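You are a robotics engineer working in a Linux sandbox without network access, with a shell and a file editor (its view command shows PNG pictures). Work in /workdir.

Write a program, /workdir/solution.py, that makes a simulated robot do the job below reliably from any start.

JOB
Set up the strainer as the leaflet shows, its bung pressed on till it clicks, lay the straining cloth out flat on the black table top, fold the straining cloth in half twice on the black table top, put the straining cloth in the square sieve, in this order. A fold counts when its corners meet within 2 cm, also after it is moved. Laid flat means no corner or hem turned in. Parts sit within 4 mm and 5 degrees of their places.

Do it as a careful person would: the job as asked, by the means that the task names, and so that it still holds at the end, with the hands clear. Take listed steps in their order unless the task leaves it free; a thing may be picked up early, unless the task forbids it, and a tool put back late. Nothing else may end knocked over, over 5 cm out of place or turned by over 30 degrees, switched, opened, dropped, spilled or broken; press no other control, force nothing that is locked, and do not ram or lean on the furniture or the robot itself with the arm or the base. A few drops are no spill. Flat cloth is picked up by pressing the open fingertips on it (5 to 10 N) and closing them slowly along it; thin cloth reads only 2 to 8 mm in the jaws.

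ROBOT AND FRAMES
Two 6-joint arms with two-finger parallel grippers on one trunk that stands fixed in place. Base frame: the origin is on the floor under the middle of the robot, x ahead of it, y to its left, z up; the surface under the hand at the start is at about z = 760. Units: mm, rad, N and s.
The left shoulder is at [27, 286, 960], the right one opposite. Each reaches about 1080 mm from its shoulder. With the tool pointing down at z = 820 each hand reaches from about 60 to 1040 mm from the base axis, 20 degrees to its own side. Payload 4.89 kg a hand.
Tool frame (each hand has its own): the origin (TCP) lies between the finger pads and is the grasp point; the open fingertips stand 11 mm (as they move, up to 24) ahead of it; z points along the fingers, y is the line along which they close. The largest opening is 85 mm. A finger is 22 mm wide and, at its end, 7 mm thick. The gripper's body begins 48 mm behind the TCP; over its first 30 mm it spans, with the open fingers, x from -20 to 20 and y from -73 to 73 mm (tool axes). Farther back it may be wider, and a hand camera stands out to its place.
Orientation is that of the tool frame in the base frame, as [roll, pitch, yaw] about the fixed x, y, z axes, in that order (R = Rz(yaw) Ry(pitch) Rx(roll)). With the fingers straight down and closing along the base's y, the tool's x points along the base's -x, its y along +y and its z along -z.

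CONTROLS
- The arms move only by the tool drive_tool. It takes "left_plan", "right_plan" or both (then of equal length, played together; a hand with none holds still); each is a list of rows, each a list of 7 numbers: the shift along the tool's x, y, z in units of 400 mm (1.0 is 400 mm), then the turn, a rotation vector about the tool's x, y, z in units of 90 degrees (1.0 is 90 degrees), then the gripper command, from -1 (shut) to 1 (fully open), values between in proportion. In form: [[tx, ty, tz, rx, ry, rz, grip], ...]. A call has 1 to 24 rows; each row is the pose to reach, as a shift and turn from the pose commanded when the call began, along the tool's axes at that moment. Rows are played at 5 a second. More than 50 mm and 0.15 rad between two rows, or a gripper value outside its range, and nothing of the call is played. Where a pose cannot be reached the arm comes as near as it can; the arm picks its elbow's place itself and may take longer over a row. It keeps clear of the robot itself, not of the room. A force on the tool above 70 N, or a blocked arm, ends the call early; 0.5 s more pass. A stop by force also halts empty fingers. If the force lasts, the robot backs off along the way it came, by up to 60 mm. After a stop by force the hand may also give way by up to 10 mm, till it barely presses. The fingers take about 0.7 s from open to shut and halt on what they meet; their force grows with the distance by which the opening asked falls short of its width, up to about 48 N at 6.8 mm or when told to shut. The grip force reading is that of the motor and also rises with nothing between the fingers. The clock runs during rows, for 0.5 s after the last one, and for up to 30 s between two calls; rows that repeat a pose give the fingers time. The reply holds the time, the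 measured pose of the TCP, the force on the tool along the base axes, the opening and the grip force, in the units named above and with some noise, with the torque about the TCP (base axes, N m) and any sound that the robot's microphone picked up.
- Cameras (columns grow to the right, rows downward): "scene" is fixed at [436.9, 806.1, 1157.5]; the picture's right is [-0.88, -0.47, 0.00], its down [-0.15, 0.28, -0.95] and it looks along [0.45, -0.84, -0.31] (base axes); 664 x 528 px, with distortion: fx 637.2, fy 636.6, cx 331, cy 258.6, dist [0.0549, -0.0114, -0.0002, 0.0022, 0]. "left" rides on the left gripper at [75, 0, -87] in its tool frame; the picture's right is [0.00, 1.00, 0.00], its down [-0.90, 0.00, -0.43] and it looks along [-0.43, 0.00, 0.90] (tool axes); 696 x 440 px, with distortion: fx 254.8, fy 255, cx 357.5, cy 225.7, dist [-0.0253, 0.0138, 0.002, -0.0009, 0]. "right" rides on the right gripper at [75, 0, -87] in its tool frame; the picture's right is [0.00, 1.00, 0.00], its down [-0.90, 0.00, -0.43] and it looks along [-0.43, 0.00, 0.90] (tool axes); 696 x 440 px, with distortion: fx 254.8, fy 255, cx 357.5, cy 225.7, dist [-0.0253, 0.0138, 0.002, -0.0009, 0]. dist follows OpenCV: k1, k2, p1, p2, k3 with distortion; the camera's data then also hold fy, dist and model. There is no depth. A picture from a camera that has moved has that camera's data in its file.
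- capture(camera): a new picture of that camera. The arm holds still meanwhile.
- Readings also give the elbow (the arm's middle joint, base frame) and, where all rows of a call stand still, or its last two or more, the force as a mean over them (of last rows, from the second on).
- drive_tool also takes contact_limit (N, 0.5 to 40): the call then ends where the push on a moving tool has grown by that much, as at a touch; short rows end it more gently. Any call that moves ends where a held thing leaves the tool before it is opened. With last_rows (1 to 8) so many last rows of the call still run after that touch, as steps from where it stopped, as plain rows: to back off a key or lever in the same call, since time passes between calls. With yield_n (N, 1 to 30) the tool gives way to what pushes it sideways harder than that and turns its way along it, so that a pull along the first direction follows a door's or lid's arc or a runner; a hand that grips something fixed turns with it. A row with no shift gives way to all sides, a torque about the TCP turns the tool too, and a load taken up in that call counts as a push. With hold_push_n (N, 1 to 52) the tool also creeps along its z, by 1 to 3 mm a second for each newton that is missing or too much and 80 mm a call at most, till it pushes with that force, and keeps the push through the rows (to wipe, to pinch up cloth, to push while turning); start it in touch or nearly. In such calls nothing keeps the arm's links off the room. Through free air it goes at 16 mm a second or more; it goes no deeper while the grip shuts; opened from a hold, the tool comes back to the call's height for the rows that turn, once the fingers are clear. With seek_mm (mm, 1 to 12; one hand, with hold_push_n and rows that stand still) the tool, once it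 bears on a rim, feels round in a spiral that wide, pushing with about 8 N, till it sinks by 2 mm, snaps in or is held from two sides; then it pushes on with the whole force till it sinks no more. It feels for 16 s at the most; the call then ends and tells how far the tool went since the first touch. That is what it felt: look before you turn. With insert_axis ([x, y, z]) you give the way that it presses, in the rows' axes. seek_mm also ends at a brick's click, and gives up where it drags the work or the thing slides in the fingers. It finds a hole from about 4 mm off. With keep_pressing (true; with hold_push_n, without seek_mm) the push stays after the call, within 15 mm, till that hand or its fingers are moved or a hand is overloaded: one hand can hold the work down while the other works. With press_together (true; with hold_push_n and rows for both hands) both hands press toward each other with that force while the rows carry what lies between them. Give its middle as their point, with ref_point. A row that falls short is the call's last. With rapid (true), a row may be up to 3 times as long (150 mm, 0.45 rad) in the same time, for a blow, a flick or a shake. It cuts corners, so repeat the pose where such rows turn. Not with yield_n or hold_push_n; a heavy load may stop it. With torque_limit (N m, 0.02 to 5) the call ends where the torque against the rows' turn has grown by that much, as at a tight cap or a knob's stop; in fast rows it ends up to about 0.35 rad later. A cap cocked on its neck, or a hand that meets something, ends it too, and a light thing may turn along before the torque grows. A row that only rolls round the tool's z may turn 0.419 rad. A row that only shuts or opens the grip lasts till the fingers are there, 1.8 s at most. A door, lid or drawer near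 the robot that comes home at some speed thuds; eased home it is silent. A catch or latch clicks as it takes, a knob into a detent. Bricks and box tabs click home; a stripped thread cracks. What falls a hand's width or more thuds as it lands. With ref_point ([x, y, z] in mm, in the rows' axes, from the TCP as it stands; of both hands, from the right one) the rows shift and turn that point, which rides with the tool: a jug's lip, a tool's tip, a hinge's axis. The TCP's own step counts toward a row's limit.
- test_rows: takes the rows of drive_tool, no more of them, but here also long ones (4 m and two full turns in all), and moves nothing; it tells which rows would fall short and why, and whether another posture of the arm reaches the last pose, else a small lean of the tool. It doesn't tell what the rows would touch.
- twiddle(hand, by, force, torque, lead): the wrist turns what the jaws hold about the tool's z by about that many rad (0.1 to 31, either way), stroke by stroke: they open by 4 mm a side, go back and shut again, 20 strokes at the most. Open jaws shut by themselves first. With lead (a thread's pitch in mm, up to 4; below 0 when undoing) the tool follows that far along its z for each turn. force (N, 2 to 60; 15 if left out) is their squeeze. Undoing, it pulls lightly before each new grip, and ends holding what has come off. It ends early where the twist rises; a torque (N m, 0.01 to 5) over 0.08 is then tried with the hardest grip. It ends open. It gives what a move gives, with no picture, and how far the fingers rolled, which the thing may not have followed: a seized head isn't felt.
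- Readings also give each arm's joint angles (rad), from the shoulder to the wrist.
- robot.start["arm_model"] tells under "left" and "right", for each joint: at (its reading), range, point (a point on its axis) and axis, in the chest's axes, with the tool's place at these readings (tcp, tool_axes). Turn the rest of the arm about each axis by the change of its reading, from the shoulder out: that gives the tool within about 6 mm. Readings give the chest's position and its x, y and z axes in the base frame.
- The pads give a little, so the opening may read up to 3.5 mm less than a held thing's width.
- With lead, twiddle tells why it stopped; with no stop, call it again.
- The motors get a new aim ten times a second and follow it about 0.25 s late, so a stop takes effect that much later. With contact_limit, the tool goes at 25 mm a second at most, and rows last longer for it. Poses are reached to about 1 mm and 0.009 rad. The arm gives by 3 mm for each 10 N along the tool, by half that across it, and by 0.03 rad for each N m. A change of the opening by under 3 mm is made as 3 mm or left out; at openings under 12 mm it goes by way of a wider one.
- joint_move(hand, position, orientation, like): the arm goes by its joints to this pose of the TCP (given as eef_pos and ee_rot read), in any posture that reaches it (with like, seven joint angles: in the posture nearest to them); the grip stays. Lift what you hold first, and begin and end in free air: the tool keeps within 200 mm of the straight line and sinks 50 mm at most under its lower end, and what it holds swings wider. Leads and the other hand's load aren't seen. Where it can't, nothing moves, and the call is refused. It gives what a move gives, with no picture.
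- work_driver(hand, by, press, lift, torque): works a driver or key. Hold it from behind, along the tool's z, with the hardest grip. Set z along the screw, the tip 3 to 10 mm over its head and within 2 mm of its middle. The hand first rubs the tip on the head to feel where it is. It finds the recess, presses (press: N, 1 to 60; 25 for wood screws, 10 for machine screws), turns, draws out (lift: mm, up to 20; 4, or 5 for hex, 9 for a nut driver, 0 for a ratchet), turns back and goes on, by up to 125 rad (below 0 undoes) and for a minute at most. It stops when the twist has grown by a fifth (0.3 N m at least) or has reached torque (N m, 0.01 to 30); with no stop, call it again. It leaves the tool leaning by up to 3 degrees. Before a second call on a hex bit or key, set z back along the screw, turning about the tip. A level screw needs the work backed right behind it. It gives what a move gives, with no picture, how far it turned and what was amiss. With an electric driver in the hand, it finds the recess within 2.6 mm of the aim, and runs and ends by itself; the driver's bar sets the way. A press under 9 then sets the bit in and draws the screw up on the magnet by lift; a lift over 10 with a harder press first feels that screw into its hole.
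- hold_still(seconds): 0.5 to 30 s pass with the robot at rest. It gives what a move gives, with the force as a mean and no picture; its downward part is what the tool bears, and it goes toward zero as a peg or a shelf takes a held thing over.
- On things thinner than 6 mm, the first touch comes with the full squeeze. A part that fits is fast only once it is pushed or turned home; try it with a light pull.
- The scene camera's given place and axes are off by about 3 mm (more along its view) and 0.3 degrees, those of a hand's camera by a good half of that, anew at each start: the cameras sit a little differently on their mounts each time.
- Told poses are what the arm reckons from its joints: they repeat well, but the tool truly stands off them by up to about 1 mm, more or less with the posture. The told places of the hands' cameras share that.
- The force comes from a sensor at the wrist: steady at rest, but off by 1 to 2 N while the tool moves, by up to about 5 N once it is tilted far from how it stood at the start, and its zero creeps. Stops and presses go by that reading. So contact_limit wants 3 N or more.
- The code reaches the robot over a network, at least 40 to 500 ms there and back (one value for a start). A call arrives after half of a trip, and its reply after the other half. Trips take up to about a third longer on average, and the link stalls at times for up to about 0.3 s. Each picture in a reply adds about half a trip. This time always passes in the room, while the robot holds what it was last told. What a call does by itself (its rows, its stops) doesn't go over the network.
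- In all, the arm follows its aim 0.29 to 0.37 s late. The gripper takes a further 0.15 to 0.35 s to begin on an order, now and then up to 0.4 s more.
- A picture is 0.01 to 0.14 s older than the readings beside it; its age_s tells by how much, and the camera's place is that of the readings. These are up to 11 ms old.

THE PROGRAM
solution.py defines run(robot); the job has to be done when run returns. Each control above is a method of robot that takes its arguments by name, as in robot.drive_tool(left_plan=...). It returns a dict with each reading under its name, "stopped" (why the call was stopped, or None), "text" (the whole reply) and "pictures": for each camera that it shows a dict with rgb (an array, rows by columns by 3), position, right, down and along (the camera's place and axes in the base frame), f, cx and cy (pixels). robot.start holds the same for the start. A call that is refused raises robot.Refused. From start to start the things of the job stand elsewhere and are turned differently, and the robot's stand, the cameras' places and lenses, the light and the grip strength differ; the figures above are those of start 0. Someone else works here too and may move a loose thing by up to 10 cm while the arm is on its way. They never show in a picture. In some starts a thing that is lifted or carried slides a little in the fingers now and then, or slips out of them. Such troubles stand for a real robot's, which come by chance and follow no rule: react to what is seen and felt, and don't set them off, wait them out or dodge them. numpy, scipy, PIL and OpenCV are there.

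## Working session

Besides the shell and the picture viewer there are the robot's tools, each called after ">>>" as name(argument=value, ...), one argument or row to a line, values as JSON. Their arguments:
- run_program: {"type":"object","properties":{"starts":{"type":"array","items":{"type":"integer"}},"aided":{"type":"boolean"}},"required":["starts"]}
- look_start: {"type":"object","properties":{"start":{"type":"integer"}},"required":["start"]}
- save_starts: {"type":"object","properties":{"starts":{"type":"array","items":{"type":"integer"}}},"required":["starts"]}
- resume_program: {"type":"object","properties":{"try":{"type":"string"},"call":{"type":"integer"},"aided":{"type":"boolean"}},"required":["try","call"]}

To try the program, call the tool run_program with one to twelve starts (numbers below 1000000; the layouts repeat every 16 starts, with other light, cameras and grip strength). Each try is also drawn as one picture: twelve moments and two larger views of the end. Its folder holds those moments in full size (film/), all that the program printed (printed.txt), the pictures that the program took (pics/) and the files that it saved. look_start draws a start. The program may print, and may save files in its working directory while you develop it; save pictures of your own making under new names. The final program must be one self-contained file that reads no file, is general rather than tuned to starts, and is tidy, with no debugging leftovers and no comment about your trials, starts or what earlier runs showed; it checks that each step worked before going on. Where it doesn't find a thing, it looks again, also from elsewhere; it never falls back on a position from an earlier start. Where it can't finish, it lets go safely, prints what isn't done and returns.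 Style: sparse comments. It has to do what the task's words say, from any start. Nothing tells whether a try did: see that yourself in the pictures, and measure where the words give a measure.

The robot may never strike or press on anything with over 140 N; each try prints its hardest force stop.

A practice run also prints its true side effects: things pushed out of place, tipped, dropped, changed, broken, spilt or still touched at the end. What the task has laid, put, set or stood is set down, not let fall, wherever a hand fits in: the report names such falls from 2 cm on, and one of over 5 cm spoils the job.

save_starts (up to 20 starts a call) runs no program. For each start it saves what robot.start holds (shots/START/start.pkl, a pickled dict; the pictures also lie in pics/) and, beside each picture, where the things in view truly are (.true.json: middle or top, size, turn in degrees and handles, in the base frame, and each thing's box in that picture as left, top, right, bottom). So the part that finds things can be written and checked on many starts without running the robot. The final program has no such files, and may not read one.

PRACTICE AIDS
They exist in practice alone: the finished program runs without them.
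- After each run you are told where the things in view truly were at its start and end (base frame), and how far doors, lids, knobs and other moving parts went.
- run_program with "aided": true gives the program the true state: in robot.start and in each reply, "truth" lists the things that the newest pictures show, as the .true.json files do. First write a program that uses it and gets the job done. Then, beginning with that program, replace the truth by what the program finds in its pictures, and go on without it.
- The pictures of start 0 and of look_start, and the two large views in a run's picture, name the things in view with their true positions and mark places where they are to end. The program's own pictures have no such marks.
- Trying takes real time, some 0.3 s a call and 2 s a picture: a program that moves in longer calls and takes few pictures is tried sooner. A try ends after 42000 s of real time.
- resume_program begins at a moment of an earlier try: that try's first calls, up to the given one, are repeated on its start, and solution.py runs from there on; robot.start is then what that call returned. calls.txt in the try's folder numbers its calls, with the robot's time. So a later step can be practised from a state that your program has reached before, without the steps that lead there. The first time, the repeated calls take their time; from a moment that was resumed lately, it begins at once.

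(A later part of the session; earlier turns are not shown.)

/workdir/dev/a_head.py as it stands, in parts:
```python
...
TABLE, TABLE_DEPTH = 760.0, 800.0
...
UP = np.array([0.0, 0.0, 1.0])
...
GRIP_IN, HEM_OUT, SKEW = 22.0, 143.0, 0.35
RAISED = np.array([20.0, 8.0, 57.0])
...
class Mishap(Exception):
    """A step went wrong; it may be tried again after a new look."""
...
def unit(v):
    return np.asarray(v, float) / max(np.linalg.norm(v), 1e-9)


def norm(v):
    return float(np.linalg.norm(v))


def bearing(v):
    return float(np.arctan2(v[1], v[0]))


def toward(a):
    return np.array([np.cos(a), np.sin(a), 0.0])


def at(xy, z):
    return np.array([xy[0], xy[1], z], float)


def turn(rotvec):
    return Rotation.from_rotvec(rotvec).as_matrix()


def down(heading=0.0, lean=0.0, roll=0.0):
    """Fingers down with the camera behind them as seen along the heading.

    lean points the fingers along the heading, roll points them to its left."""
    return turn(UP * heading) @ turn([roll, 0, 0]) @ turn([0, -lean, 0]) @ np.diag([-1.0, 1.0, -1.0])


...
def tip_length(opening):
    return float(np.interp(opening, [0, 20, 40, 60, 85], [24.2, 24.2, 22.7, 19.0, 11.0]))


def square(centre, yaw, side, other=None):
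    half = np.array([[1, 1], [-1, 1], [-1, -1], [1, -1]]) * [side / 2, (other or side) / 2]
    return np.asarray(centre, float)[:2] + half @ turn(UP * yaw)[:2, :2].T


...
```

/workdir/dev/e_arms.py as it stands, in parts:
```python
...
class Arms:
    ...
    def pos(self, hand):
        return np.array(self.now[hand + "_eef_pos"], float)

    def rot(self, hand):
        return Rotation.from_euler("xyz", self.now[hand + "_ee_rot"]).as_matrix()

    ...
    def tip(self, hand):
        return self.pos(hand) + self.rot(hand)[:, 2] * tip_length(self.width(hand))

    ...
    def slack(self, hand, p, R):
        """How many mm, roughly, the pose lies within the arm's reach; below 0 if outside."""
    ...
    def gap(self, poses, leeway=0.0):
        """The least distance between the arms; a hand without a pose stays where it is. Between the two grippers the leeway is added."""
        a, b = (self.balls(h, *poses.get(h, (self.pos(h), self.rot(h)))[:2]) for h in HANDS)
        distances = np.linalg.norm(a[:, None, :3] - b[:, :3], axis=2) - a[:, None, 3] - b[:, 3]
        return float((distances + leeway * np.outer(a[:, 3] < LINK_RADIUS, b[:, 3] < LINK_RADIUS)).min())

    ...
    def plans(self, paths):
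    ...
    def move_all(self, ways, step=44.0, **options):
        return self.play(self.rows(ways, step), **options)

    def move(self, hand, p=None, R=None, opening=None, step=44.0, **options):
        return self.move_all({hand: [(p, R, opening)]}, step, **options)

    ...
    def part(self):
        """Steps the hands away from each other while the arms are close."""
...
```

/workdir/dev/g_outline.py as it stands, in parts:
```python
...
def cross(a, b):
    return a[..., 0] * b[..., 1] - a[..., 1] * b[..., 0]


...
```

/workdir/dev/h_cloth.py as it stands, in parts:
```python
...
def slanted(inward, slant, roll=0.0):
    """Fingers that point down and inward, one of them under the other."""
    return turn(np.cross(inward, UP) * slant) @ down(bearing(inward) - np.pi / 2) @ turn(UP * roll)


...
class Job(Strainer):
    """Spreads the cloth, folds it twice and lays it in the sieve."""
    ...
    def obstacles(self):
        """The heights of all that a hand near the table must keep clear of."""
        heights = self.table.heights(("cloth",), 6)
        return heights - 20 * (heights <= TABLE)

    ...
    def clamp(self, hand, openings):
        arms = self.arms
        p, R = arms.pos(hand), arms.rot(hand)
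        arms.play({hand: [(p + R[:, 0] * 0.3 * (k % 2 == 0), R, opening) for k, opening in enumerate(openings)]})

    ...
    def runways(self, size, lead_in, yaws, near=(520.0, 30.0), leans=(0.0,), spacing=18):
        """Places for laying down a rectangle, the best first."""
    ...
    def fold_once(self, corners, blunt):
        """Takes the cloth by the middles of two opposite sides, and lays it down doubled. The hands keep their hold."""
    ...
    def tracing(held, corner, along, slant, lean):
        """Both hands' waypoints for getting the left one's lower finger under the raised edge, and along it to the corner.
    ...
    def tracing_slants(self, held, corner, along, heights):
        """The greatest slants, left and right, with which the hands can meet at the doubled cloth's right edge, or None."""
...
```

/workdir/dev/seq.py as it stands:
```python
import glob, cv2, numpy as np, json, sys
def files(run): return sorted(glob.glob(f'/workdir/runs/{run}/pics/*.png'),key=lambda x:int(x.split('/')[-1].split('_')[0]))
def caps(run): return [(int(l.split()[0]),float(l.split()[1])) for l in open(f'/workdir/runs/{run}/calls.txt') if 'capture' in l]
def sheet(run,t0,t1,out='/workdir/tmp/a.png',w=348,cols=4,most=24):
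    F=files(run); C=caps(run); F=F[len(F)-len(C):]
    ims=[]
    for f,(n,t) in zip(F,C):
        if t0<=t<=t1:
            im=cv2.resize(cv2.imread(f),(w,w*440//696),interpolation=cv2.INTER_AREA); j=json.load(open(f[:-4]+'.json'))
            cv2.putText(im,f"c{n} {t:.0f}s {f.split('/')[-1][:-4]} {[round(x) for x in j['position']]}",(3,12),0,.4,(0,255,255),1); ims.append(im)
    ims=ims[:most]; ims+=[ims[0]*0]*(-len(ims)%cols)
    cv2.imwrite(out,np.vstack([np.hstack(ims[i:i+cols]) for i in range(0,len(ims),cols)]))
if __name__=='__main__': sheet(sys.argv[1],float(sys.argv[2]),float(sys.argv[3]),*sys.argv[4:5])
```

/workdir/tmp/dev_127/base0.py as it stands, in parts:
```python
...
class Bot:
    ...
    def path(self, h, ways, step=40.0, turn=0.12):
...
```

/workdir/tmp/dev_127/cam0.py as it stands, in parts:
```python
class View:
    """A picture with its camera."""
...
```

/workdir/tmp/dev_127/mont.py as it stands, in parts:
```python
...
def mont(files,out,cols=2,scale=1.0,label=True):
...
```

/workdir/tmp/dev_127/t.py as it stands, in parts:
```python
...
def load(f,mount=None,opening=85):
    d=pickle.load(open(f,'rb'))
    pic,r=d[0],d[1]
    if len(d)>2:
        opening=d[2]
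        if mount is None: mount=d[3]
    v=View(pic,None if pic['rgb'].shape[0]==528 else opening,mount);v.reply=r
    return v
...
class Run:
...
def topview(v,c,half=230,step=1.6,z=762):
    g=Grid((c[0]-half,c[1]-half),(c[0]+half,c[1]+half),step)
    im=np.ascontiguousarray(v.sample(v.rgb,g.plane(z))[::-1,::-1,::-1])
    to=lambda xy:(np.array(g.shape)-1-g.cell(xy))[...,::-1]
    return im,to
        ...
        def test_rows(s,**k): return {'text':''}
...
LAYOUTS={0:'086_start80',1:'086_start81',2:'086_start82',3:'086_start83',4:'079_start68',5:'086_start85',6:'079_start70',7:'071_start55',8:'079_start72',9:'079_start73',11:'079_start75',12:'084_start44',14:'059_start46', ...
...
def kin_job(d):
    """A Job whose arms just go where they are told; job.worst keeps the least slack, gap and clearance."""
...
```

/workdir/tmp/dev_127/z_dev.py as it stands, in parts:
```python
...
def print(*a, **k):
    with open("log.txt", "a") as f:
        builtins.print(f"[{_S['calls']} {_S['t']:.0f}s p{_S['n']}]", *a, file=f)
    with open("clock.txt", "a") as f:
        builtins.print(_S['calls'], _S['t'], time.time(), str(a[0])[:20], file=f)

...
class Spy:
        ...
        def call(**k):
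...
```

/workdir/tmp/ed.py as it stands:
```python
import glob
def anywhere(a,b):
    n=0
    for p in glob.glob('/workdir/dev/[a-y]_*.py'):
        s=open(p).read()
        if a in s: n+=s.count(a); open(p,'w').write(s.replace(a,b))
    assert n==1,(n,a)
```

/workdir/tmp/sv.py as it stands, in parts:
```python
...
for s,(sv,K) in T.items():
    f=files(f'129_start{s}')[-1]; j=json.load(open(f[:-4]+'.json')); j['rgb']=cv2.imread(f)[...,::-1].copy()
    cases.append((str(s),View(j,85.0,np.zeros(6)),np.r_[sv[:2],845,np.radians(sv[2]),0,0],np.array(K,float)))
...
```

View /workdir/tmp/a.png

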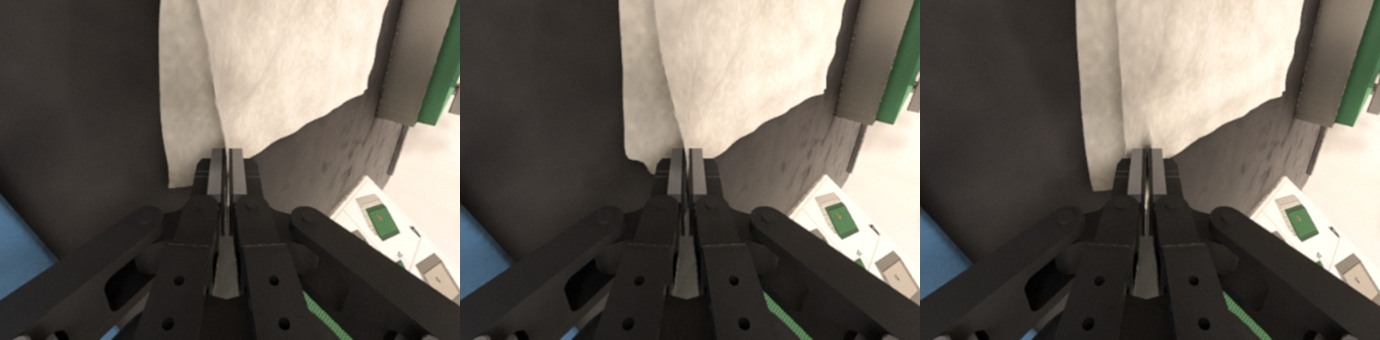

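```bash
cd /workdir; grep -h "slants" runs/12[67]_start*/printed.txt runs/12[67]_start*/log.txt | cut -c1-60 | sort | uniq | head -30; cat > tmp/q3.py <<'EOF'
from t import *
log=lambda *a:None
for L in range(16):
    job=kin_job(LAYOUTS[L]);arms=job.arms;job.span=266
    r=job.runways((312,312),80,np.pi+np.radians([0,8,-8,16,-16,25,-25]))[0]
    c=square(r.centre,bearing(r.way),312)
    job.fold_once(c,np.zeros(4))
    held=at(arms.tip("right"),TABLE)
    along, inward = -job.crease, np.cross(job.crease, UP)
    k=held+along*HEM_OUT-inward*GRIP_IN
    sl=job.tracing_slants(held,k,along,job.obstacles())
    ways=job.tracing(held,k,along,*sl)
    p,R=ways['left'][-1]
    ways['left'].append((p+UP*14-R[:,2]*36-inward*4,R)); ways['right'].append(ways['right'][-1])
    print(L,held[:2].round(),round(bearing(along),2),sl,'slack',[round(arms.slack('left',*q)) for q in ways['left']],'gap',[round(arms.gap({'left':a,'right':b},200)) for a,b in zip(ways['left'],ways['right'])])
EOF
dev/py < tmp/q3.py
```

```text
[239 501s p59] slants 0.8 0.7
[249 543s p64] slants 0.8 0.7
[263 514s p64] slants 0.8 0.7
[266 546s p66] slants 0.8 0.7
[270 572s p66] slants 0.8 0.7
[272 529s p69] slants 0.8 0.7
[275 573s p66] slants 0.8 0.7
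[296 629s p75] slants 0.8 0.7
[302 598s p76] slants 0.8 0.7
[309 617s p72] slants 0.8 0.7
[312 661s p80] slants 0.8 0.7
[317 687s p74] slants 0.8 0.7
[324 618s p78] slants 0.8 0.7
[326 629s p74] slants 0.8 0.7
[328 692s p85] slants 0.8 0.7
[338 752s p76] slants 0.8 0.7
[368 761s p90] slants 0.8 0.7
[374 841s p93] slants 0.8 0.7
[431 910s p89] slants 0.8 0.7
[433 925s p88] slants 0.8 0.7
[437 917s p102] slants 0.8 0.7
[445 883s p133] slants 0.6 0.55
[553 1275s p120] slants 0.8 0.7
[632 1279s p171] slants 0.6 0.55
plan [0] [('left', array([555., 138.]), 0.0), ('right', array([ 555., -130.]), 0.0)]
pinched [('left', 4.0), ('right', 4.0)]
span 264.6666666666667
lay [438.  61.] [-1.  0.] 1 0 0.7
0 [438. -71.] -0.0 (0.8, 0.7) slack [39, 71, 73, 103, 92, 67, 37] gap [73, 53, 61, 55, 73, 124, 131]
plan [0] [('left', array([519., 243.]), 0.0), ('right', array([519., -25.]), 0.0)]
pinched [('left', 4.0), ('right', 4.0)]
span 264.6666666666667
lay [486. 107.] [-0.98 -0.17] 1 3 0.7
1 [509. -23.] 0.17 (0.8, 0.7) slack [25, 56, 59, 89, 78, 54, 24] gap [107, 81, 83, 83, 101, 127, 147]
plan [0] [('left', array([426.,  48.]), 0.0), ('right', array([ 426., -220.]), 0.0)]
pinched [('left', 4.0), ('right', 4.0)]
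span 264.6666666666667
lay [348.  -1.] [-0.98 -0.17] 1 12 0.55
2 [ 371. -131.] 0.17 (0.8, 0.55) slack [11, 38, 41, 74, 67, 51, 18] gap [75, 61, 72, 70, 90, 129, 157]
plan [0] [('left', array([558., 147.]), 0.0), ('right', array([ 558., -121.]), 0.0)]
pinched [('left', 4.0), ('right', 4.0)]
span 264.6666666666667
lay [438.  61.] [-1.  0.] 1 0 0.7
3 [438. -71.] -0.0 (0.8, 0.7) slack [39, 71, 73, 103, 91, 67, 37] gap [73, 53, 61, 55, 73, 124, 131]
plan [0] [('left', array([519., 219.]), 0.0), ('right', array([519., -49.]), 0.0)]
pinched [('left', 4.0), ('right', 4.0)]
span 264.6666666666667
lay [438.  62.] [-0.98 -0.17] 1 1 0.7
4 [461. -68.] 0.17 (0.8, 0.7) slack [18, 47, 50, 81, 72, 51, 20] gap [106, 80, 82, 82, 100, 131, 166]
plan [0] [('left', array([555., 141.]), 0.0), ('right', array([ 555., -127.]), 0.0)]
pinched [('left', 4.0), ('right', 4.0)]
span 264.6666666666667
lay [438.  61.] [-1.  0.] 1 0 0.7
5 [438. -71.] -0.0 (0.8, 0.7) slack [39, 71, 74, 103, 92, 67, 37] gap [73, 53, 61, 55, 73, 124, 131]
plan [0] [('left', array([459., 234.]), 0.0), ('right', array([459., -34.]), 0.0)]
pinched [('left', 4.0), ('right', 4.0)]
span 264.66666666666663
lay [462. 114.] [-0.94 -0.34] 1 4 0.7
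6 [508. -10.] 0.35 (0.8, 0.7) slack [27, 55, 58, 90, 82, 62, 31] gap [132, 103, 103, 103, 119, 133, 176]
plan [0] [('left', array([521., 158.]), 0.0), ('right', array([ 559., -108.]), 0.0)]
pinched [('left', 4.0), ('right', 4.0)]
span 264.66666666666663
lay [342.  20.] [-0.98 -0.17] 1 0 0.7
7 [ 365. -110.] 0.17 (0.8, 0.7) slack [32, 59, 62, 95, 89, 72, 39] gap [89, 66, 70, 71, 91, 136, 151]
plan [0] [('left', array([404., 221.]), 0.0), ('right', array([442., -45.]), 0.0)]
pinched [('left', 4.0), ('right', 4.0)]
span 264.66666666666663
lay [369.  54.] [-0.94 -0.34] 1 0 0.7
8 [415. -70.] 0.35 (0.8, 0.7) slack [39, 65, 68, 101, 96, 82, 48] gap [121, 95, 96, 95, 113, 138, 176]
plan [0] [('left', array([519., 165.]), 0.0), ('right', array([ 519., -103.]), 0.0)]
pinched [('left', 4.0), ('right', 4.0)]
span 264.6666666666667
lay [414.  43.] [-1.  0.] 1 0 0.7
9 [414. -89.] -0.0 (0.8, 0.7) slack [36, 66, 69, 100, 89, 65, 35] gap [71, 51, 60, 54, 72, 126, 128]
plan [0] [('left', array([504., 159.]), 0.0), ('right', array([ 504., -109.]), 0.0)]
pinched [('left', 4.0), ('right', 4.0)]
span 264.6666666666667
lay [422.  -2.] [-1.  0.] 1 0 0.7
10 [ 422. -134.] -0.0 (0.8, 0.7) slack [-8, 22, 24, 55, 44, 21, -9] gap [83, 61, 66, 67, 85, 129, 135]
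plan [0] [('left', array([516., 201.]), 0.0), ('right', array([516., -67.]), 0.0)]
pinched [('left', 4.0), ('right', 4.0)]
span 264.6666666666667
lay [414.  32.] [-0.98 -0.17] 1 0 0.7
11 [437. -98.] 0.17 (0.8, 0.7) slack [6, 35, 37, 69, 61, 42, 10] gap [106, 80, 82, 83, 101, 133, 170]
plan [0] [('left', array([519., 234.]), 0.0), ('right', array([519., -34.]), 0.0)]
pinched [('left', 4.0), ('right', 4.0)]
span 264.6666666666667
lay [468.  92.] [-0.98 -0.17] 1 2 0.7
12 [491. -38.] 0.17 (0.8, 0.7) slack [24, 55, 57, 88, 78, 55, 25] gap [106, 80, 82, 83, 100, 128, 155]
plan [0] [('left', array([513., 174.]), 0.0), ('right', array([513., -94.]), 0.0)]
pinched [('left', 4.0), ('right', 4.0)]
span 264.6666666666667
lay [414.  43.] [-1.  0.] 1 0 0.7
13 [414. -89.] -0.0 (0.8, 0.7) slack [35, 66, 69, 100, 89, 65, 35] gap [71, 51, 60, 54, 72, 126, 128]
plan [0] [('left', array([558.,  99.]), 0.0), ('right', array([ 558., -169.]), 0.0)]
pinched [('left', 4.0), ('right', 4.0)]
span 264.6666666666667
lay [432.  28.] [-1.  0.] 1 0 0.7
14 [ 432. -104.] -0.0 (0.8, 0.7) slack [14, 44, 47, 77, 66, 42, 13] gap [78, 57, 64, 61, 80, 127, 136]
plan [0] [('left', array([468., 263.]), 0.0), ('right', array([354.,  21.]), 0.0)]
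pinched [('left', 4.0), ('right', 4.0)]
span 264.6666666666667
lay [422. 128.] [-0.87 -0.5 ] 1 25 0.25
15 [488.  14.] 0.52 (0.8, 0.7) slack [54, 80, 83, 116, 111, 96, 62] gap [152, 122, 121, 120, 136, 138, 176]
```

```bash
cd /workdir; cat > tmp/q4.py <<'EOF'
from t import *
from seq import *
ims=[]
for s in range(1008,1020):
    run=f'129_start{s}'
    F=files(run); C=caps(run); F=F[len(F)-len(C):]
    last=None;ev=[]
    for i,(f,(n,t)) in enumerate(zip(F,C)):
        p=np.array(json.load(open(f[:-4]+'.json'))['position'])
        if last is not None and norm(p-last)<2 and 'left' in f and 1170<p[2]<1190: ev.append((n,t,i))
        last=p
    L=open(f'/workdir/runs/{run}/calls.txt').read().splitlines()
    for n,t,i in ev[:4]:
        T=[float(l.split()[1]) for l in L[n-1:n+12]]
        seq=' '.join(f"{l.split()[3][0]}{b-a:.1f}" for l,a,b in zip(L[n:n+12],T,T[1:]))
        print(s,n,seq)
        j=json.load(open(F[i][:-4]+'.json')); j['rgb']=cv2.imread(F[i])[...,::-1].copy(); v=View(j,85.0,np.zeros(6))
        im,to=topview(v,v.pos+[60,-140,0],110,0.7)
        cv2.putText(im,f"{s} {n}",(3,14),0,.5,(0,255,255),1); ims.append(im)
mont(ims,'/workdir/tmp/a.png',5,1)
EOF
dev/py < tmp/q4.py
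```

```text
1008 257 d2.6 d2.6 d4.2 d4.5 d2.8 d1.1 c0.2 d5.6 d4.0 d2.2 d4.0 d4.4
1009 264 d2.7 d3.3 d4.3 d5.5 d2.5 d1.2 c0.2 d5.8 d4.2 d2.8 d4.1 d4.4
1011 303 d2.8 d2.4 d4.4 d4.9 d2.4 d1.3 c0.3 d5.8 d4.2 d3.8 d4.1 d4.5
1013 290 d2.7 d2.5 d4.3 d4.7 d2.8 d1.3 c0.2 d5.8 d4.1 d2.5 d4.0 d4.5
1014 305 d2.7 d2.4 d4.2 d4.7 d2.8 d1.1 c0.2 d5.7 d4.0 d2.4 d4.0 d4.4
1015 313 d2.8 d2.5 d4.4 d4.7 d3.0 d1.3 c0.3 d5.9 d4.1 d2.9 d4.1 d4.6
1016 316 d2.9 d2.5 d4.4 d4.8 d2.8 d1.3 c0.3 d6.0 d4.1 d3.0 d4.2 d4.7
1017 551 d2.8 d2.6 d4.3 d4.9 d2.6 d1.3 c0.4 d5.9 d4.2 d2.3 d4.2 d4.3
1018 303 d3.1 d2.7 d1.9 d5.7 d2.4 d2.9 d1.3 c0.3 d2.1 d1.9 h1.3 d2.0
1018 362 d2.8 d2.5 d1.7 d5.8 d2.3 d2.6 d1.3 d1.9 d1.9 h1.3 d1.9 h1.3
1018 420 d2.7 d2.9 d1.7 d5.7 d2.0 d2.9 d1.4 d1.9 d1.9 h1.3 d1.3 h1.3
1018 539 d2.7 d3.9 d1.9 d6.6 d2.3 d2.7 d1.4 d1.9 d1.7 h1.3 d1.4 h1.3
1019 262 d2.8 d2.5 d2.3 d5.7 d2.1 d2.7 d1.3 d1.8 d2.4 d1.2 h1.3 d1.7
1019 369 d2.8 d2.5 d2.1 d5.6 d2.2 d2.4 d1.3 d2.0 d2.3 d1.5 h1.3 d1.7
1019 466 d2.7 d2.5 d2.0 d5.7 d2.1 d2.7 d1.3 d2.1 d2.3 d1.3 h1.2 d1.8
1019 574 d2.7 d2.5 d4.2 d4.7 d2.7 d1.3 c0.3 d5.8 d4.1 d2.3 d4.2 d4.3
```

View /workdir/tmp/a.png

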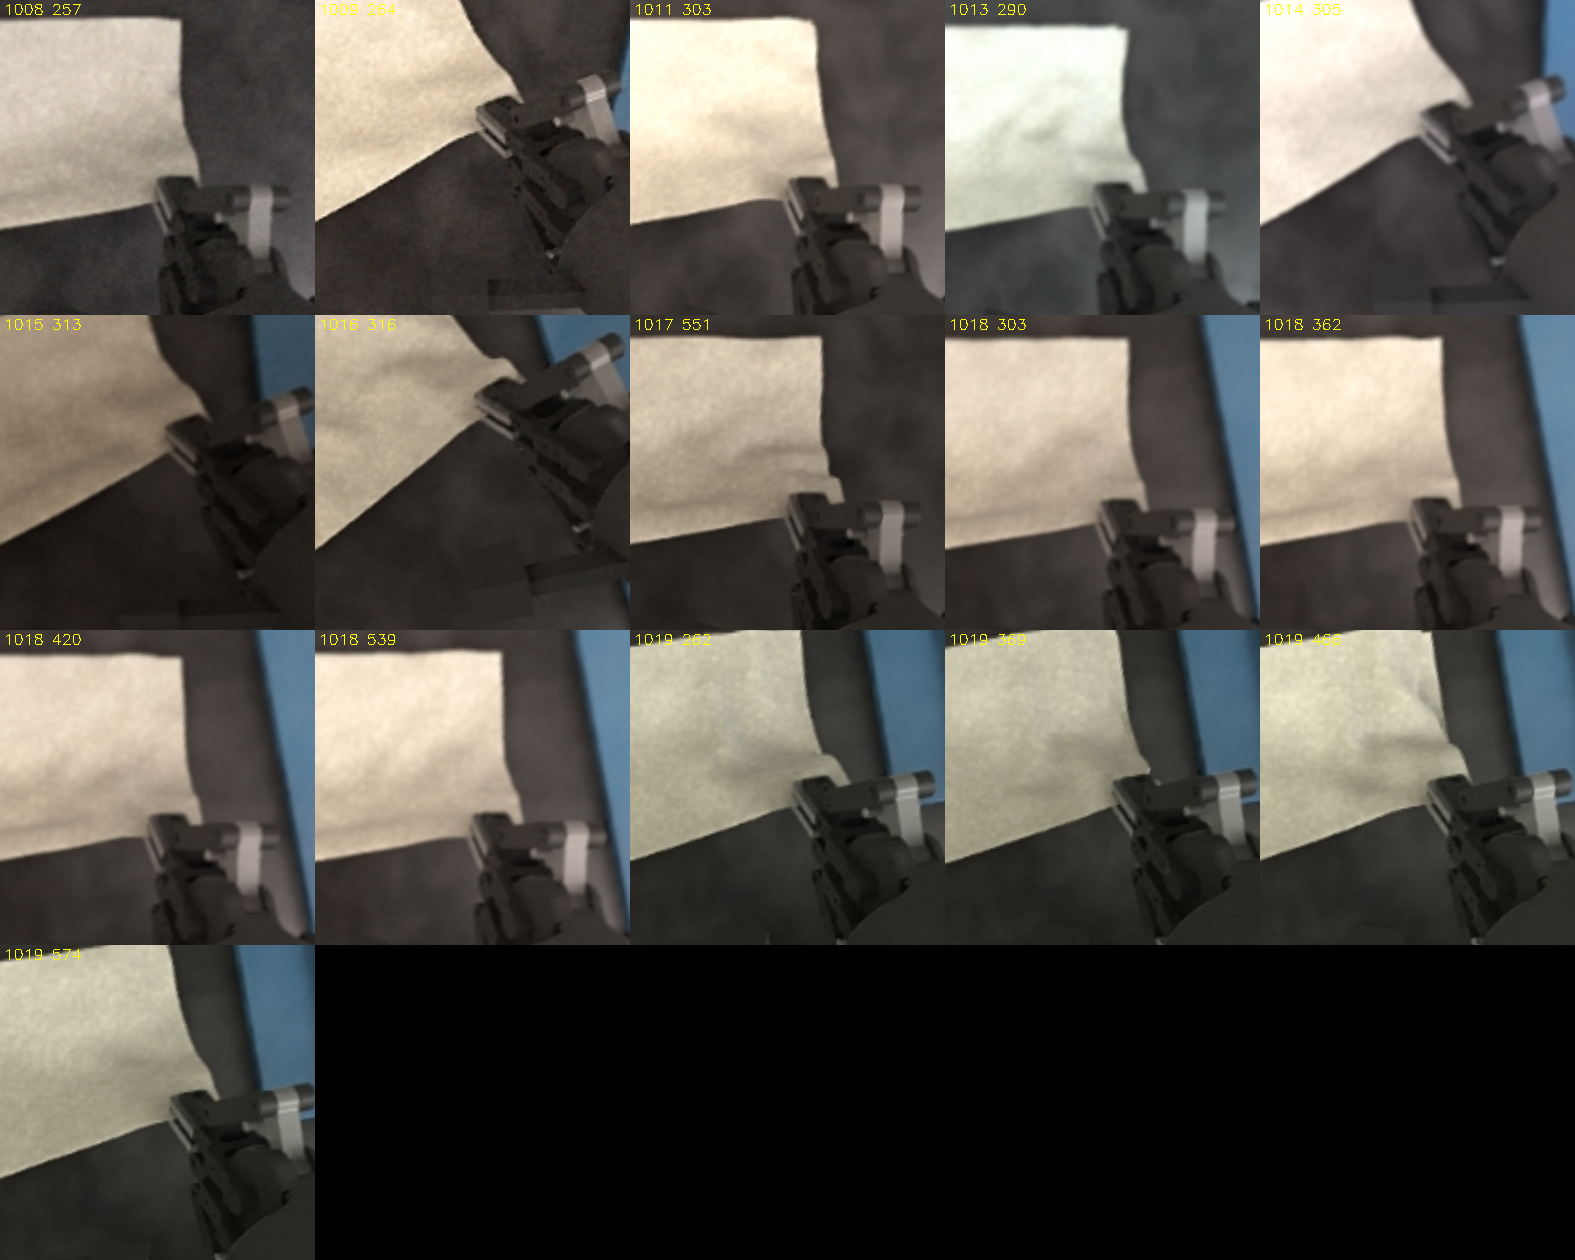

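```bash
cd /workdir; cat dev/z_dev.py | sed -n 1,70p; grep -h -i -E "reach|short|stopped|blocked" runs/*/printed.txt runs/*/log.txt 2>/dev/null | sed -E 's/[-0-9.]+/N/g' | cut -c1-260 | sort | uniq -c | sort -rn | head -30
```

```text
import pickle, builtins, traceback, time, os, re
np.set_printoptions(precision=2, suppress=True, linewidth=200, legacy="1.25")
_S = {"t": 0.0, "n": 0, "meta": [], "calls": 0}
_m = re.search(r"start(\d+)", os.getcwd())
START = int(_m.group(1)) if _m else -1

def print(*a, **k):
    with open("log.txt", "a") as f:
        builtins.print(f"[{_S['calls']} {_S['t']:.0f}s p{_S['n']}]", *a, file=f)
    with open("clock.txt", "a") as f:
        builtins.print(_S['calls'], _S['t'], time.time(), str(a[0])[:20], file=f)

log = print

class Spy:
    def __init__(self, robot):
        self._r, self.start, self.Refused = robot, robot.start, robot.Refused
        self.truth = robot.start.get("truth")
        if "arm_model" not in self.start or "left_eef_pos" not in self.start:
            self.start = dict(self.hold_still(seconds=0.5))
            self.start["arm_model"] = {"left": {"point": [[60, 420, 0]]}, "right": {"point": [[60, -420, 0]]}}
    def __getattr__(self, name):
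        f = getattr(self._r, name)
        def call(**k):
            r = f(**k)
            _S["calls"] += 1
            _S["t"] = r.get("time", _S["t"])
            if name == "capture":
                self.truth = r.get("truth"); self.pic = r["pictures"][k["camera"]]
            extra = [l for l in r["text"].split("\n") if not l.startswith(("left_", "right_", "chest", "time", "taken", "stops so far")) and "as much as was" not in l and "joints allow" not in l and "every row" not in l]
            if len(extra) == 1 and extra[0].startswith("stops so far") and "|" not in extra[0]: extra = []
            if extra: print("   >>", " | ".join(extra)[:130 if name == "test_rows" else 300])
            return r
        return call

_look = Arms.look
def _look2(self, camera):
    v = _look(self, camera)
    _S["n"] += 1
    pic = {k: x for k, x in self.robot.pic.items() if k != "rgb"}
    _S["meta"].append(dict(pic=pic, cam=camera, opening=self.width(camera) if camera in HANDS else None, mount=self.mount.get(camera),
                           truth=self.robot.truth, call=_S["calls"], tag=_S.pop("tag", None), now={k: x for k, x in self.now.items() if k not in ("pictures", "text", "truth", "arm_model")}))
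    pickle.dump(_S["meta"], open("meta.pkl", "wb"))
    v.truth = self.robot.truth
    for t in v.truth or []:
        if t["name"] == "straining cloth" and _S.get("cloth"):
            K = np.array(t["own_corners"])
            print("   truth", K.astype(int).tolist(), t["top_z"], t["lies_open"], np.linalg.norm(K - np.roll(K, -1, 0), axis=1).astype(int))
    return v
Arms.look = _look2

def peek(job, tag=None):
    _S["tag"] = tag
    v = job.arms.look("scene")
    t = [t for t in v.truth or [] if t["name"] == "straining cloth"]
    return np.array(t[0]["own_corners"]) if t else None

def tip_log(job, tag):
    arms = job.arms
    if not job.arms.robot.start.get("truth") and not job.arms.robot.truth: return
    _S["cloth"] = False; K = peek(job); _S["cloth"] = True
    if K is None: return
    if tag.startswith("ease"):
        _S["ref"] = {h: (arms.tip(h), unit(at(arms.tip(h) - arms.tip(OTHER[h]), 0)), int(np.argmin(np.linalg.norm(K - arms.tip(h), axis=1)))) for h in HANDS}
    log("TIPS", tag, [(h[0], [round((K[k] - p) @ o), round((K[k] - p) @ job.crease), round(K[k][2] - TABLE)], round((arms.tip(h) - p) @ o), round(arms.tip(h)[2] - TABLE), round(job.spots[h].opening)) for h, (p, o, k) in _S["ref"].items()])

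def state(job, *cams):
    a = job.arms
     54 [N Ns pN]    >> stopped in row N (left hand): the held thing left the tool; the commanded pose is now the measured one
     52 [N Ns pN]    >> left hand would fall short: row N (row N: the arm would meet the other arm; short by N mm and N rad; another posture of the 
     37 [N Ns pN]    >> left hand out of reach, approached as far as the arm can: row N (row N: the arm would meet the other arm; short by N mm and N rad) | right hand out of reach, approached as far as the arm can: row N (row N: the arm would meet the other arm; shor
     34 [N Ns pN]    >> left hand out of reach, approached as far as the arm can: row N (row N: the arm would meet the other arm; short by N mm and N rad) | stops so far: N, the hardest at N N
     33 [N Ns pN] the bars: stopped in row N (left hand): the held thing left the tool; the commanded pose is now the measured one
     32 [N Ns pN] Stopped: no success with the clothN Not done: spread the cloth, fold it twice and put it in the sieveN
     31 [N Ns pN]    >> stops so far: N, the hardest at N N | stopped in row N (left hand): the arm was blocked (hand on the other arm); the commanded pose is now the measured one
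     30 [N Ns pN]    >> stops so far: N, the hardest at N N | stopped in row N (left hand): the arm was blocked (arm near the other arm); the commanded pose is now the measured one
     30 [N Ns pN]    >> stopped in row N (right hand): the held thing left the tool; the commanded pose is now the measured one
     23 [N Ns pN] the cloth: no way to reach the cloth
     23 [N Ns pN]    >> stops so far: N | stopped in row N (left hand): the arm was blocked (arm near the other arm); the commanded pose is now the measured one
     21 [N Ns pN]    >> right hand would fall short: row N, N, N (row N: joint N at its end (N is at the shoulder); short by N mm and N rad; another posture of the arm reaches the last pose)
     20 [N Ns pN]    >> stops so far: N | stopped in row N (left hand): the arm was blocked (hand on the other arm); the commanded pose is now the measured one
     20 [N Ns pN]    >> right hand out of reach, approached as far as the arm can: row N (row N: the arm would meet the other arm; short by N mm and N rad)
     19 [N Ns pN]    >> left hand out of reach, approached as far as the arm can: row N (row N: the arm would meet the robot's body; short by N mm and N rad)
     18 [N Ns pN]    >> left hand out of reach, approached as far as the arm can: row N (row N: the arm would meet the other arm; short by N mm and N rad) | stops so far: N
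     15 [N Ns pN]    >> left hand out of reach, approached as far as the arm can: row N (row N: the arm would meet the other arm; short by N mm and N rad)
     12 [N Ns pN]    >> left hand would fall short: row N, N (row N: the arm would meet the other arm; short by N mm and N rad; another posture of 
     12 [N Ns pN]    >> left hand would fall short: row N (row N: the arm would meet the other arm; short by N mm and N rad; another posture of the
     11 [N Ns pN] the bars: stopped in row N (right hand): the held thing left the tool; the commanded pose is now the measured one
     11 [N Ns pN]    >> every row is in reach
      9 stopped: stopped in row N (left hand): the force on the tool changed by as much as was asked; the commanded pose now lies on the row's line, as far along as the tool got
      9 [N Ns pN] the sieve: stopped in row N (left hand): the held thing left the tool; the commanded pose is now the measured one
      9 [N Ns pN] the bars: no way to reach the bar
      9 [N Ns pN]    >> the left tool went since the first touch: [N, N, N] | heard: snap | stopped in row N (left hand): it sank and bears again, or is held from two sides; the commanded pose is now the measured one
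      9 [N Ns pN]    >> heard: thud | stopped in row N (left hand): the held thing left the tool; the commanded pose is now the measured one
      8 [N Ns pN] the cloth: stopped in row N (left hand): the arm was blocked (hand on the other arm); the commanded pose is now the measured one
      8 [N Ns pN] right N N N [(N, 'X'), (N, 'X'), (N, 'X'), (N, 'X'), (N, 'X')] right hand would fall short: row N, N (row N: the arm would meet the robot's body; short by N mm and N rad; no clear posture reaches the last pose from here)
      8 [N Ns pN] left N N N [(N, 'X'), (N, 'X'), (N, 'X'), (N, 'X'), (N, 'X')] left hand would fall short: row N, N (row N: the arm would meet the robot's body; short by N mm and N rad; no clear posture reaches the last pose from here)
      7 [N Ns pN] the cloth: stopped in row N (left hand): the arm was blocked (arm near the other arm); the commanded pose is now the measured one
```

```bash
cd /workdir; grep -h -E "out of reach|fall short" runs/*/printed.txt runs/*/log.txt 2>/dev/null | grep -o -E "\(row [0-9]+: [^;)]*" | sed -E 's/[0-9]+/N/' | sort | uniq -c | sort -rn | head; grep -h -E "out of reach" runs/*/log.txt | grep -v "would meet" | cut -c1-330 | tail -8; grep -A14 "slants" runs/126_start58/log.txt | cut -c1-220; grep -A8 "slants" runs/127_start140/log.txt | cut -c1-220 | head -12; grep -l "506, -146\|504, -146" runs/127*/log.txt
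```

```text
    281 (row N: the arm would meet the other arm
     52 (row N: the arm would meet the robot's body
     23 (row N: joint 6 at its end (1 is at the shoulder
     18 (row N: joint 3 at its end (1 is at the shoulder
[20 610s p3]    >> right hand out of reach, approached as far as the arm can: row 2 (row 2: joint 3 at its end (1 is at the shoulder); short by 5.0 mm and 0.0 rad)
[223 520s p61]    >> left hand out of reach, approached as far as the arm can: row 10 (row 10: joint 3 at its end (1 is at the shoulder); short by 19.0 mm and 0.035 rad) | stops so far: 1, the hardest at 70 N
[21 583s p10]    >> right hand out of reach, approached as far as the arm can: row 7 (row 7: joint 3 at its end (1 is at the shoulder); short by 7.0 mm and 0.0 rad)
[263 552s p63]    >> left hand out of reach, approached as far as the arm can: row 10 (row 10: joint 3 at its end (1 is at the shoulder); short by 18.0 mm and 0.035 rad)
[382 859s p95]    >> right hand out of reach, approached as far as the arm can: row 10 (row 10: joint 3 at its end (1 is at the shoulder); short by 16.0 mm and 0.017 rad)
[225 464s p61]    >> left hand out of reach, approached as far as the arm can: row 8 (row 8: joint 3 at its end (1 is at the shoulder); short by 20.0 mm and 0.017 rad)
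[244 503s p63]    >> left hand out of reach, approached as far as the arm can: row 8 (row 8: joint 3 at its end (1 is at the shoulder); short by 17.0 mm and 0.017 rad)
[483 986s p96]    >> left hand out of reach, approached as far as the arm can: row 16 (row 16: joint 3 at its end (1 is at the shoulder); short by 21.0 mm and 0.07 rad)
[433 925s p88] slants 0.8 0.7
[435 928s p89]    truth [[517, 174, 761], [564, -137, 761], [565, -149, 765], [544, 148, 770]] 829.0 0.47 [314  12 297  38]
[436 928s p90] STATE raised [ 0. -1.  0.] [-1. -1.  0.] ([(85.0, [487, -2, 321]), (2.1, [442, -129, 58])], [[517, 174, 1], [564, -137, 1], [565, -149, 5], [544, 148, 10]], 'gap', 326)
[439 935s p90]    >> right hand out of reach, approached as far as the arm can: row 4 (row 4: the arm would meet the other arm; short by 1.0 mm and 0.07 rad)
[444 947s p91] STATE shut ([(2.1, [540, -126, 22]), (2.1, [427, -134, 27])], [[520, 167, 1], [564, -135, 30], [563, -147, 42], [546, 141, 10]], 'gap', 319)
[445 947s p92]    truth [[520, 167, 761], [564, -135, 790], [563, -147, 802], [546, 141, 770]] 802.0 0.49 [306  17 290  37]
[445 947s p92] bare [8.   8.77 8.49 8.15] 179.52327
[448 958s p93] STATE down 0.6 ([(2.1, [522, 118, 10]), (2.1, [404, 110, 11])], [[523, 166, 1], [546, 125, 19], [543, 135, 32], [547, 140, 11]], 'gap', 50)
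[451 964s p94] STATE off ([(17.8, [521, 148, 99]), (17.8, [374, 106, 101])], [[517, 175, 1], [543, 138, 12], [536, 159, 14], [546, 154, 9]], 'gap', 46)
[454 971s p95]    truth [[517, 175, 761], [543, 138, 772], [536, 159, 774], [546, 154, 769]] 792.0 0.28 [46 22 12 36]
[456 974s p96]    truth [[517, 175, 761], [543, 138, 772], [536, 159, 774], [546, 154, 769]] 792.0 0.28 [46 22 12 36]
[456 974s p96] sieve [517.84 354.85 842.98   0.09  -0.    -0.  ] 1.0
[458 978s p97]    truth [[517, 175, 761], [543, 138, 772], [536, 159, 774], [546, 154, 769]] 792.0 0.28 [46 22 12 36]
[458 978s p97] covered [517.41 352.     0.09] [ 0.04 -3.11 -0.  ] 0.953125
[460 981s p98]    truth [[517, 175, 761], [543, 138, 772], [536, 159, 774], [546, 154, 769]] 792.0 0.28 [46 22 12 36]
[368 761s p90] slants 0.8 0.7
[370 763s p91]    truth [[612, -50, 763], [631, -35, 762], [582, 274, 766], [581, 262, 761]] 827.0 0.47 [ 24 312  13 313]
[371 763s p92] STATE raised [-2. -0.  0.] [-0.  0.  0.] ([(85.3, [531, 108, 321]), (2.1, [511, -24, 57])], [[612, -50, 3], [631, -35, 2], [582, 274, 6], [581, 262, 1]], 'gap', 325)
[378 781s p93] STATE shut ([(2.1, [599, -13, 22]), (2.1, [497, -31, 27])], [[637, -27, 37], [634, -21, 42], [579, 274, 6], [577, 262, 1]], 'gap', 308)
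[379 781s p94]    truth [[637, -27, 797], [634, -21, 802], [579, 274, 766], [577, 262, 761]] 802.0 0.48 [  8 302  13 297]
[379 781s p94] bare [20.2  18.41 18.93 18.9 ] 197.89655
[382 791s p95] STATE down 0.8 ([(2.1, [559, 248, 11]), (2.3, [451, 234, 11])], [[591, 272, 28], [588, 272, 22], [577, 272, 6], [577, 264, 1]], 'gap', 31)
[385 797s p96] STATE off ([(18.1, [555, 278, 100]), (17.6, [421, 231, 100])], [[584, 280, 3], [581, 281, 2], [569, 277, 2], [571, 268, 0]], 'gap', 17)
[388 804s p97]    truth [[584, 280, 763], [581, 281, 762], [569, 277, 762], [571, 268, 760]] 776.0 0.27 [ 3 12  9 17]
runs/127_start137/log.txt
```

```bash
cd /workdir; grep -h -o -E "out of reach, approached as far as the arm can: row [0-9, ]+" runs/*/log.txt | sed 's/.*row//' | sort -n | uniq -c | head -30 | tr '\n' ';'; echo; for f in runs/12[67]_start*/log.txt; do grep -B1 "out of reach" $f | grep -v truth | sed "s/^/${f:5:12} /" | cut -c1-230; done | grep -v " --" | head -50; cat dev/mk.sh; cat dev/m21.py
```

```text
     71  1 ;     25  2 ;      2  3 ;      3  4 ;     12  5 ;      4  6 ;      1  7 ;      3  8 ;      1  9 ;      3  10 ;      1  11 ;      1  12 ;      4  13 ;      6  15 ;      3  16 ;      3  17 ;      4  18 ;      2  19 ;      9  20 ;     22  21 ;      6  22 ;      5  23 ;     16  24 ;
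126_start116 [381 855s p95] pinched [('right', 1.7), ('left', 1.7)]
126_start116 [382 859s p95]    >> right hand out of reach, approached as far as the arm can: row 10 (row 10: joint 3 at its end (1 is at the shoulder); short by 16.0 mm and 0.017 rad)
127_start128 [224 460s p61] pinched [('right', 1.7), ('left', 1.7)]
127_start128 [225 464s p61]    >> left hand out of reach, approached as far as the arm can: row 8 (row 8: joint 3 at its end (1 is at the shoulder); short by 20.0 mm and 0.017 rad)
127_start128 [243 499s p63] pinched [('right', 2.0), ('left', 3.5)]
127_start128 [244 503s p63]    >> left hand out of reach, approached as far as the arm can: row 8 (row 8: joint 3 at its end (1 is at the shoulder); short by 17.0 mm and 0.017 rad)
127_start142 [468 949s p96] the cloth: stopped in row 2 (right hand): the held thing left the tool; the commanded pose is now the measured one
127_start142 [483 986s p96]    >> left hand out of reach, approached as far as the arm can: row 16 (row 16: joint 3 at its end (1 is at the shoulder); short by 21.0 mm and 0.07 rad)
#!/bin/bash
cd /workdir; cat dev/[a-y]_*.py dev/z_dev.py $(for m in "$@"; do echo dev/$m.py; done) > solution.py; python3 -m py_compile solution.py && date

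def main(robot):
    job = Job(robot); arms = job.arms
    job.survey()
    log("edge", job.table.edge)
    job.cloth = at(job.table.grid.xy[job.table.things["cloth"][0]].mean(0), TABLE)
    pickle.dump(dict(table=job.table.__dict__ | {"grid": None}, pan=job.pan, sieve=None, mount=job.arms.mount), open("state.pkl", "wb"))
    for aim in (job.cloth + [130, 0, 0], np.array([470.0, 90, TABLE])):
        poses = {h: arms.eye_pose(h, aim + [0, s * 115, 0], 0.0, 440, 95) or arms.home(h) for h, s in zip(HANDS, (1, -1))}
        arms.move_all({h: arms.route(h, *pose, 85.0) for h, pose in poses.items()})
        _S["tag"] = "see"
        [arms.look(h) for h in HANDS]sed: -e expression #1, char 18: unknown option to 's'
sed: -e expression #1, char 18: unknown option to 's'
sed: -e expression #1, char 18: unknown option to 's'
sed: -e expression #1, char 18: unknown option to 's'
```

```bash
cd /workdir; grep -A3 "out of reach" runs/127_start128/log.txt | cut -c1-200; sed -n 223,228p runs/127_start128/calls.txt; sed -n 436,445p runs/126_start58/calls.txt; grep -A5 "STATE raised" runs/127_start137/log.txt | grep -v truth | cut -c1-200 | head -8;  sed -n 298,307p runs/127_start137/calls.txt; grep -c "out of reach" runs/12[67]_start*/log.txt | grep -v ":0"
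```

```text
[225 464s p61]    >> left hand out of reach, approached as far as the arm can: row 8 (row 8: joint 3 at its end (1 is at the shoulder); short by 20.0 mm and 0.017 rad)
[225 464s p61] the cloth: the left hand can't get there
[236 484s p62]    truth [[720, -201, 770], [695, 11, 761], [570, -33, 761], [507, -126, 761]] 806.0 0.42 [213 132 112 225]
[237 484s p63]    truth [[720, -201, 770], [695, 11, 761], [570, -33, 761], [507, -126, 761]] 806.0 0.42 [213 132 112 225]
--
[244 503s p63]    >> left hand out of reach, approached as far as the arm can: row 8 (row 8: joint 3 at its end (1 is at the shoulder); short by 17.0 mm and 0.017 rad)
[244 503s p63] the cloth: the left hand can't get there
[254 524s p64]    truth [[719, -200, 768], [669, -21, 761], [522, -60, 762], [504, -123, 761]] 802.0 0.39 [185 152  65 228]
[255 524s p65]    truth [[719, -200, 768], [669, -21, 761], [522, -60, 762], [504, -123, 761]] 802.0 0.39 [185 152  65 228]
223 458.5 s drive_tool
224 460.2 s drive_tool
225 464.0 s drive_tool
226 465.2 s hold_still
227 467.8 s drive_tool
228 469.5 s drive_tool
436 928.3 s capture
437 930.7 s drive_tool
438 933.2 s drive_tool
439 934.9 s drive_tool
440 940.5 s drive_tool
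441 942.8 s drive_tool
442 945.7 s drive_tool
443 947.0 s drive_tool
444 947.1 s capture
445 947.4 s capture
[299 632s p77] STATE raised [-1.  0.  0.] [-0.  0.  0.] ([(85.1, [484, 37, 321]), (2.1, [439, -92, 57])], [[502, -146, 3], [556, -124, 4], [562, 184, 1], [556, 164, 4]], 'gap', 335)
[306 651s p78] STATE shut ([(1.5, [527, -94, 22]), (2.1, [423, -97, 27])], [[505, -146, 3], [561, -111, 39], [562, 184, 1], [556, 164, 4]], 'gap', 334)
[307 651s p79] bare [100.02  89.56 102.64  88.8 ] 175.8266
[312 661s p80] half [ 558. -118.  760.] [564. 187. 760.] [408. 194. 760.] [1. 1. 2. 1.] [-8.  1.  0.] 304.8525415158645 155.66606767816046
--
[315 664s p82] STATE raised [-1.  0.  0.] [0. 0. 0.] ([(85.1, [484, 25, 322]), (2.1, [443, -89, 56])], [[505, -146, 3], [556, -125, 4], [562, 184, 1], [556, 164, 4]], 'gap', 334)
[322 682s p83] STATE shut ([(1.5, [528, -92, 23]), (2.1, [427, -94, 28])], [[504, -146, 3], [567, -107, 37], [562, 184, 1], [556, 164, 4]], 'gap', 335)
[323 682s p84] bare [94.7  90.32 94.91 85.63] 175.00568
298 632.5 s capture
299 633.1 s capture
300 635.6 s drive_tool
301 638.1 s drive_tool
302 642.3 s drive_tool
303 647.0 s drive_tool
304 649.9 s drive_tool
305 651.1 s drive_tool
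306 651.3 s capture
307 651.6 s capture
runs/126_start116/log.txt:1
runs/126_start58/log.txt:1
runs/127_start128/log.txt:2
runs/127_start142/log.txt:1
```

```bash
cd /workdir; cat > tmp/e2.py <<'EOF'
exec(open('/workdir/tmp/ed.py').read())
anywhere('''        """Runs lists of (position, rotation, opening). True if a touch ended them."""
        count = max(len(path) for path in paths.values())
        for first in range(0, count, 24):
''','''        """Runs lists of (position, rotation, opening). True if a touch ended them.

        A row that falls short ends its call. If it is only a little short, the next call goes on from there."""
        first, count = 0, max(len(path) for path in paths.values())
        while first < count:
''')
anywhere('''            for hand, path in paths.items():
                goal = path[min(first + 24, len(path)) - 1][0]
                short = any(key.startswith(hand + " hand out of reach") for key in self.now)
                if short and norm(self.pos(hand) - goal) > (10 if first + 24 >= count else 25):
                    raise Mishap(f"the {hand} hand can't get there")
''','''            shorts = re.findall(r"(left|right) hand out of reach\\D*(\\d+)", self.now["text"])
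            for hand, row in shorts:
                if hand in part and norm(self.pos(hand) - part[hand][int(row) - 1][0]) > 10:
                    raise Mishap(f"the {hand} hand can't get there")
            first += int(shorts[0][1]) if shorts else 24
''')
anywhere('import itertools\n','import itertools\nimport re\n')
anywhere('''        """Draws the slanted fingers off a fold, which sinks down behind them."""
        arms = self.arms
        along = arms.rot("left")[:, 2]
        with suppress(Slipped):
            self.clamp("left", (14, 18, 18))
        arms.move("left", arms.pos("left") - along * 36 - unit(at(along, 0)) * 4, None, 18.0, step=6.0)
        arms.move("left", arms.pos("left") + UP * 70, step=12.0)
''','''        """Draws the slanted fingers off a fold, which sinks down behind them. They straighten a little to stay within reach."""
        arms = self.arms
        R = arms.rot("left")
        back = arms.tip("left") - R[:, 2] * 36 - unit(at(R[:, 2], 0)) * 4
        with suppress(Slipped):
            self.clamp("left", (14, 18, 18))
        for rise, share, step in ((0, 0.15, 6.0), (70, 0.3, 12.0)):
            Q = turn(np.cross(UP, R[:, 2]) * share) @ R
            arms.move("left", back + UP * rise - Q[:, 2] * tip_length(18), Q, 18.0, step=step)
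''')
EOF
python3 tmp/e2.py; cat > dev/m23.py <<'EOF'

def main(robot):
    job = Job(robot); arms = job.arms
    def build(held, yaw, tilt0):
        along = toward(yaw); inward = np.cross(UP, along)
        k = held + along * HEM_OUT - inward * GRIP_IN
        ways = job.tracing(held, k, along, 0.8, 0.7)
        raised = held + turn(UP * yaw) @ RAISED
        def right(tilt):
            Q = turn(-along * tilt) @ down(bearing(-inward), roll=0.7 + tilt / 6)
            return raised + inward * 7 * tilt - Q[:, 2] * tip_length(0), Q
        ways["right"][0] = right(tilt0)
        ways["right"].insert(0, right(0)); ways["left"].insert(0, ways["left"][0])
        p, R = ways["left"][-1]
        back = k - along * 29 + inward * 19 + UP * 22 - R[:, 2] * 36 - inward * 4
        for rise, share in ((0, 0.15), (70, 0.3)):
            Q = turn(np.cross(UP, R[:, 2]) * share) @ R
            ways["left"].append((back + UP * rise - Q[:, 2] * tip_length(18), Q)); ways["right"].append(ways["right"][-1])
        paths = {}
        for h, way in ways.items():
            paths[h] = [(*way[0], 44.0 * (h == "left"))]
            for (p0, R0), (p1, R1), n in zip(way, way[1:], (4, 4, 2, 2, 3, 3, 2, 3)):
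                rv = Rotation.from_matrix(R0.T @ R1).as_rotvec()
                paths[h] += [(p0 + (p1 - p0) * f, R0 @ turn(rv * f), 44.0 * (h == "left")) for f in np.arange(1, n + 1) / n]
        return paths
    paths = build(np.array([438.0, -71, TABLE]), 0.0, 0.3)
    arms.move_all({"left": [([520, 150, 1150], down(), 44.0)], "right": [(paths["right"][0][0] + UP * 150, paths["right"][0][1], 0.0)]}, 30.0)
    arms.move("left", [620, 0, 1100], slanted(np.array([0, 1.0, 0]), 0), step=30.0)
    arms.move("left", paths["left"][0][0] + UP * 150, paths["left"][0][1], step=30.0)
    for x, y, yaw in [(438, -71, 0), (422, -134, 0), (437, -98, .17), (425, -110, .17), (432, -104, 0), (371, -131, .17), (365, -110, .17), (414, -89, 0), (461, -68, .17),
                      (415, -70, .35), (509, -23, .17), (380, -150, 0), (400, -100, -.17), (488, 14, .52), (491, -38, .17), (508, -10, .35)]:
        for tilt0 in (0.6, 0.3):
            r = robot._r.test_rows(**arms.plans(build(np.array([x, y, TABLE], float), yaw, tilt0)))
            log(x, y, yaw, tilt0, " | ".join(l for l in r["text"].splitlines() if "short" in l or "every" in l)[:420])
EOF
sed -n 75,101p dev/z_dev.py; dev/mk.sh m23
```

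```text
    _S["cloth"] = cloth
    hands = [(round(a.width(h), 1), (a.tip(h) - UP * TABLE).round().astype(int).tolist()) for h in HANDS]
    if K is None: return hands
    return hands, (K - UP * TABLE).round().astype(int).tolist(), "gap", int(max(norm(p - q) for p in K for q in K))

_recover = Bench.recover
def _recover2(self):
    _S["mishaps"] = _S.get("mishaps", 0) + 1
    if _S["mishaps"] > _S.get("cap", 12): raise RuntimeError("dev cap")
    _recover(self)
Bench.recover = _recover2

_do_cloth = Job.do_cloth
def _do_cloth2(job):
    _S["cloth"] = True; _S["mishaps"] = 0; print("ASSEMBLED")
    pickle.dump(dict(table=job.table.__dict__ | {"grid": None}, pan=job.pan, sieve=job.sieve, mount=job.arms.mount), open("state.pkl", "wb"))
    _do_cloth(job); print("FINISHED", peek(job))
Job.do_cloth = _do_cloth2
main = run

def run(robot):
    try:
        main(Spy(robot))
    except BaseException:
        print(traceback.format_exc())
        builtins.print(traceback.format_exc().splitlines()[-1])

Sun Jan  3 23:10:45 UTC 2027
```

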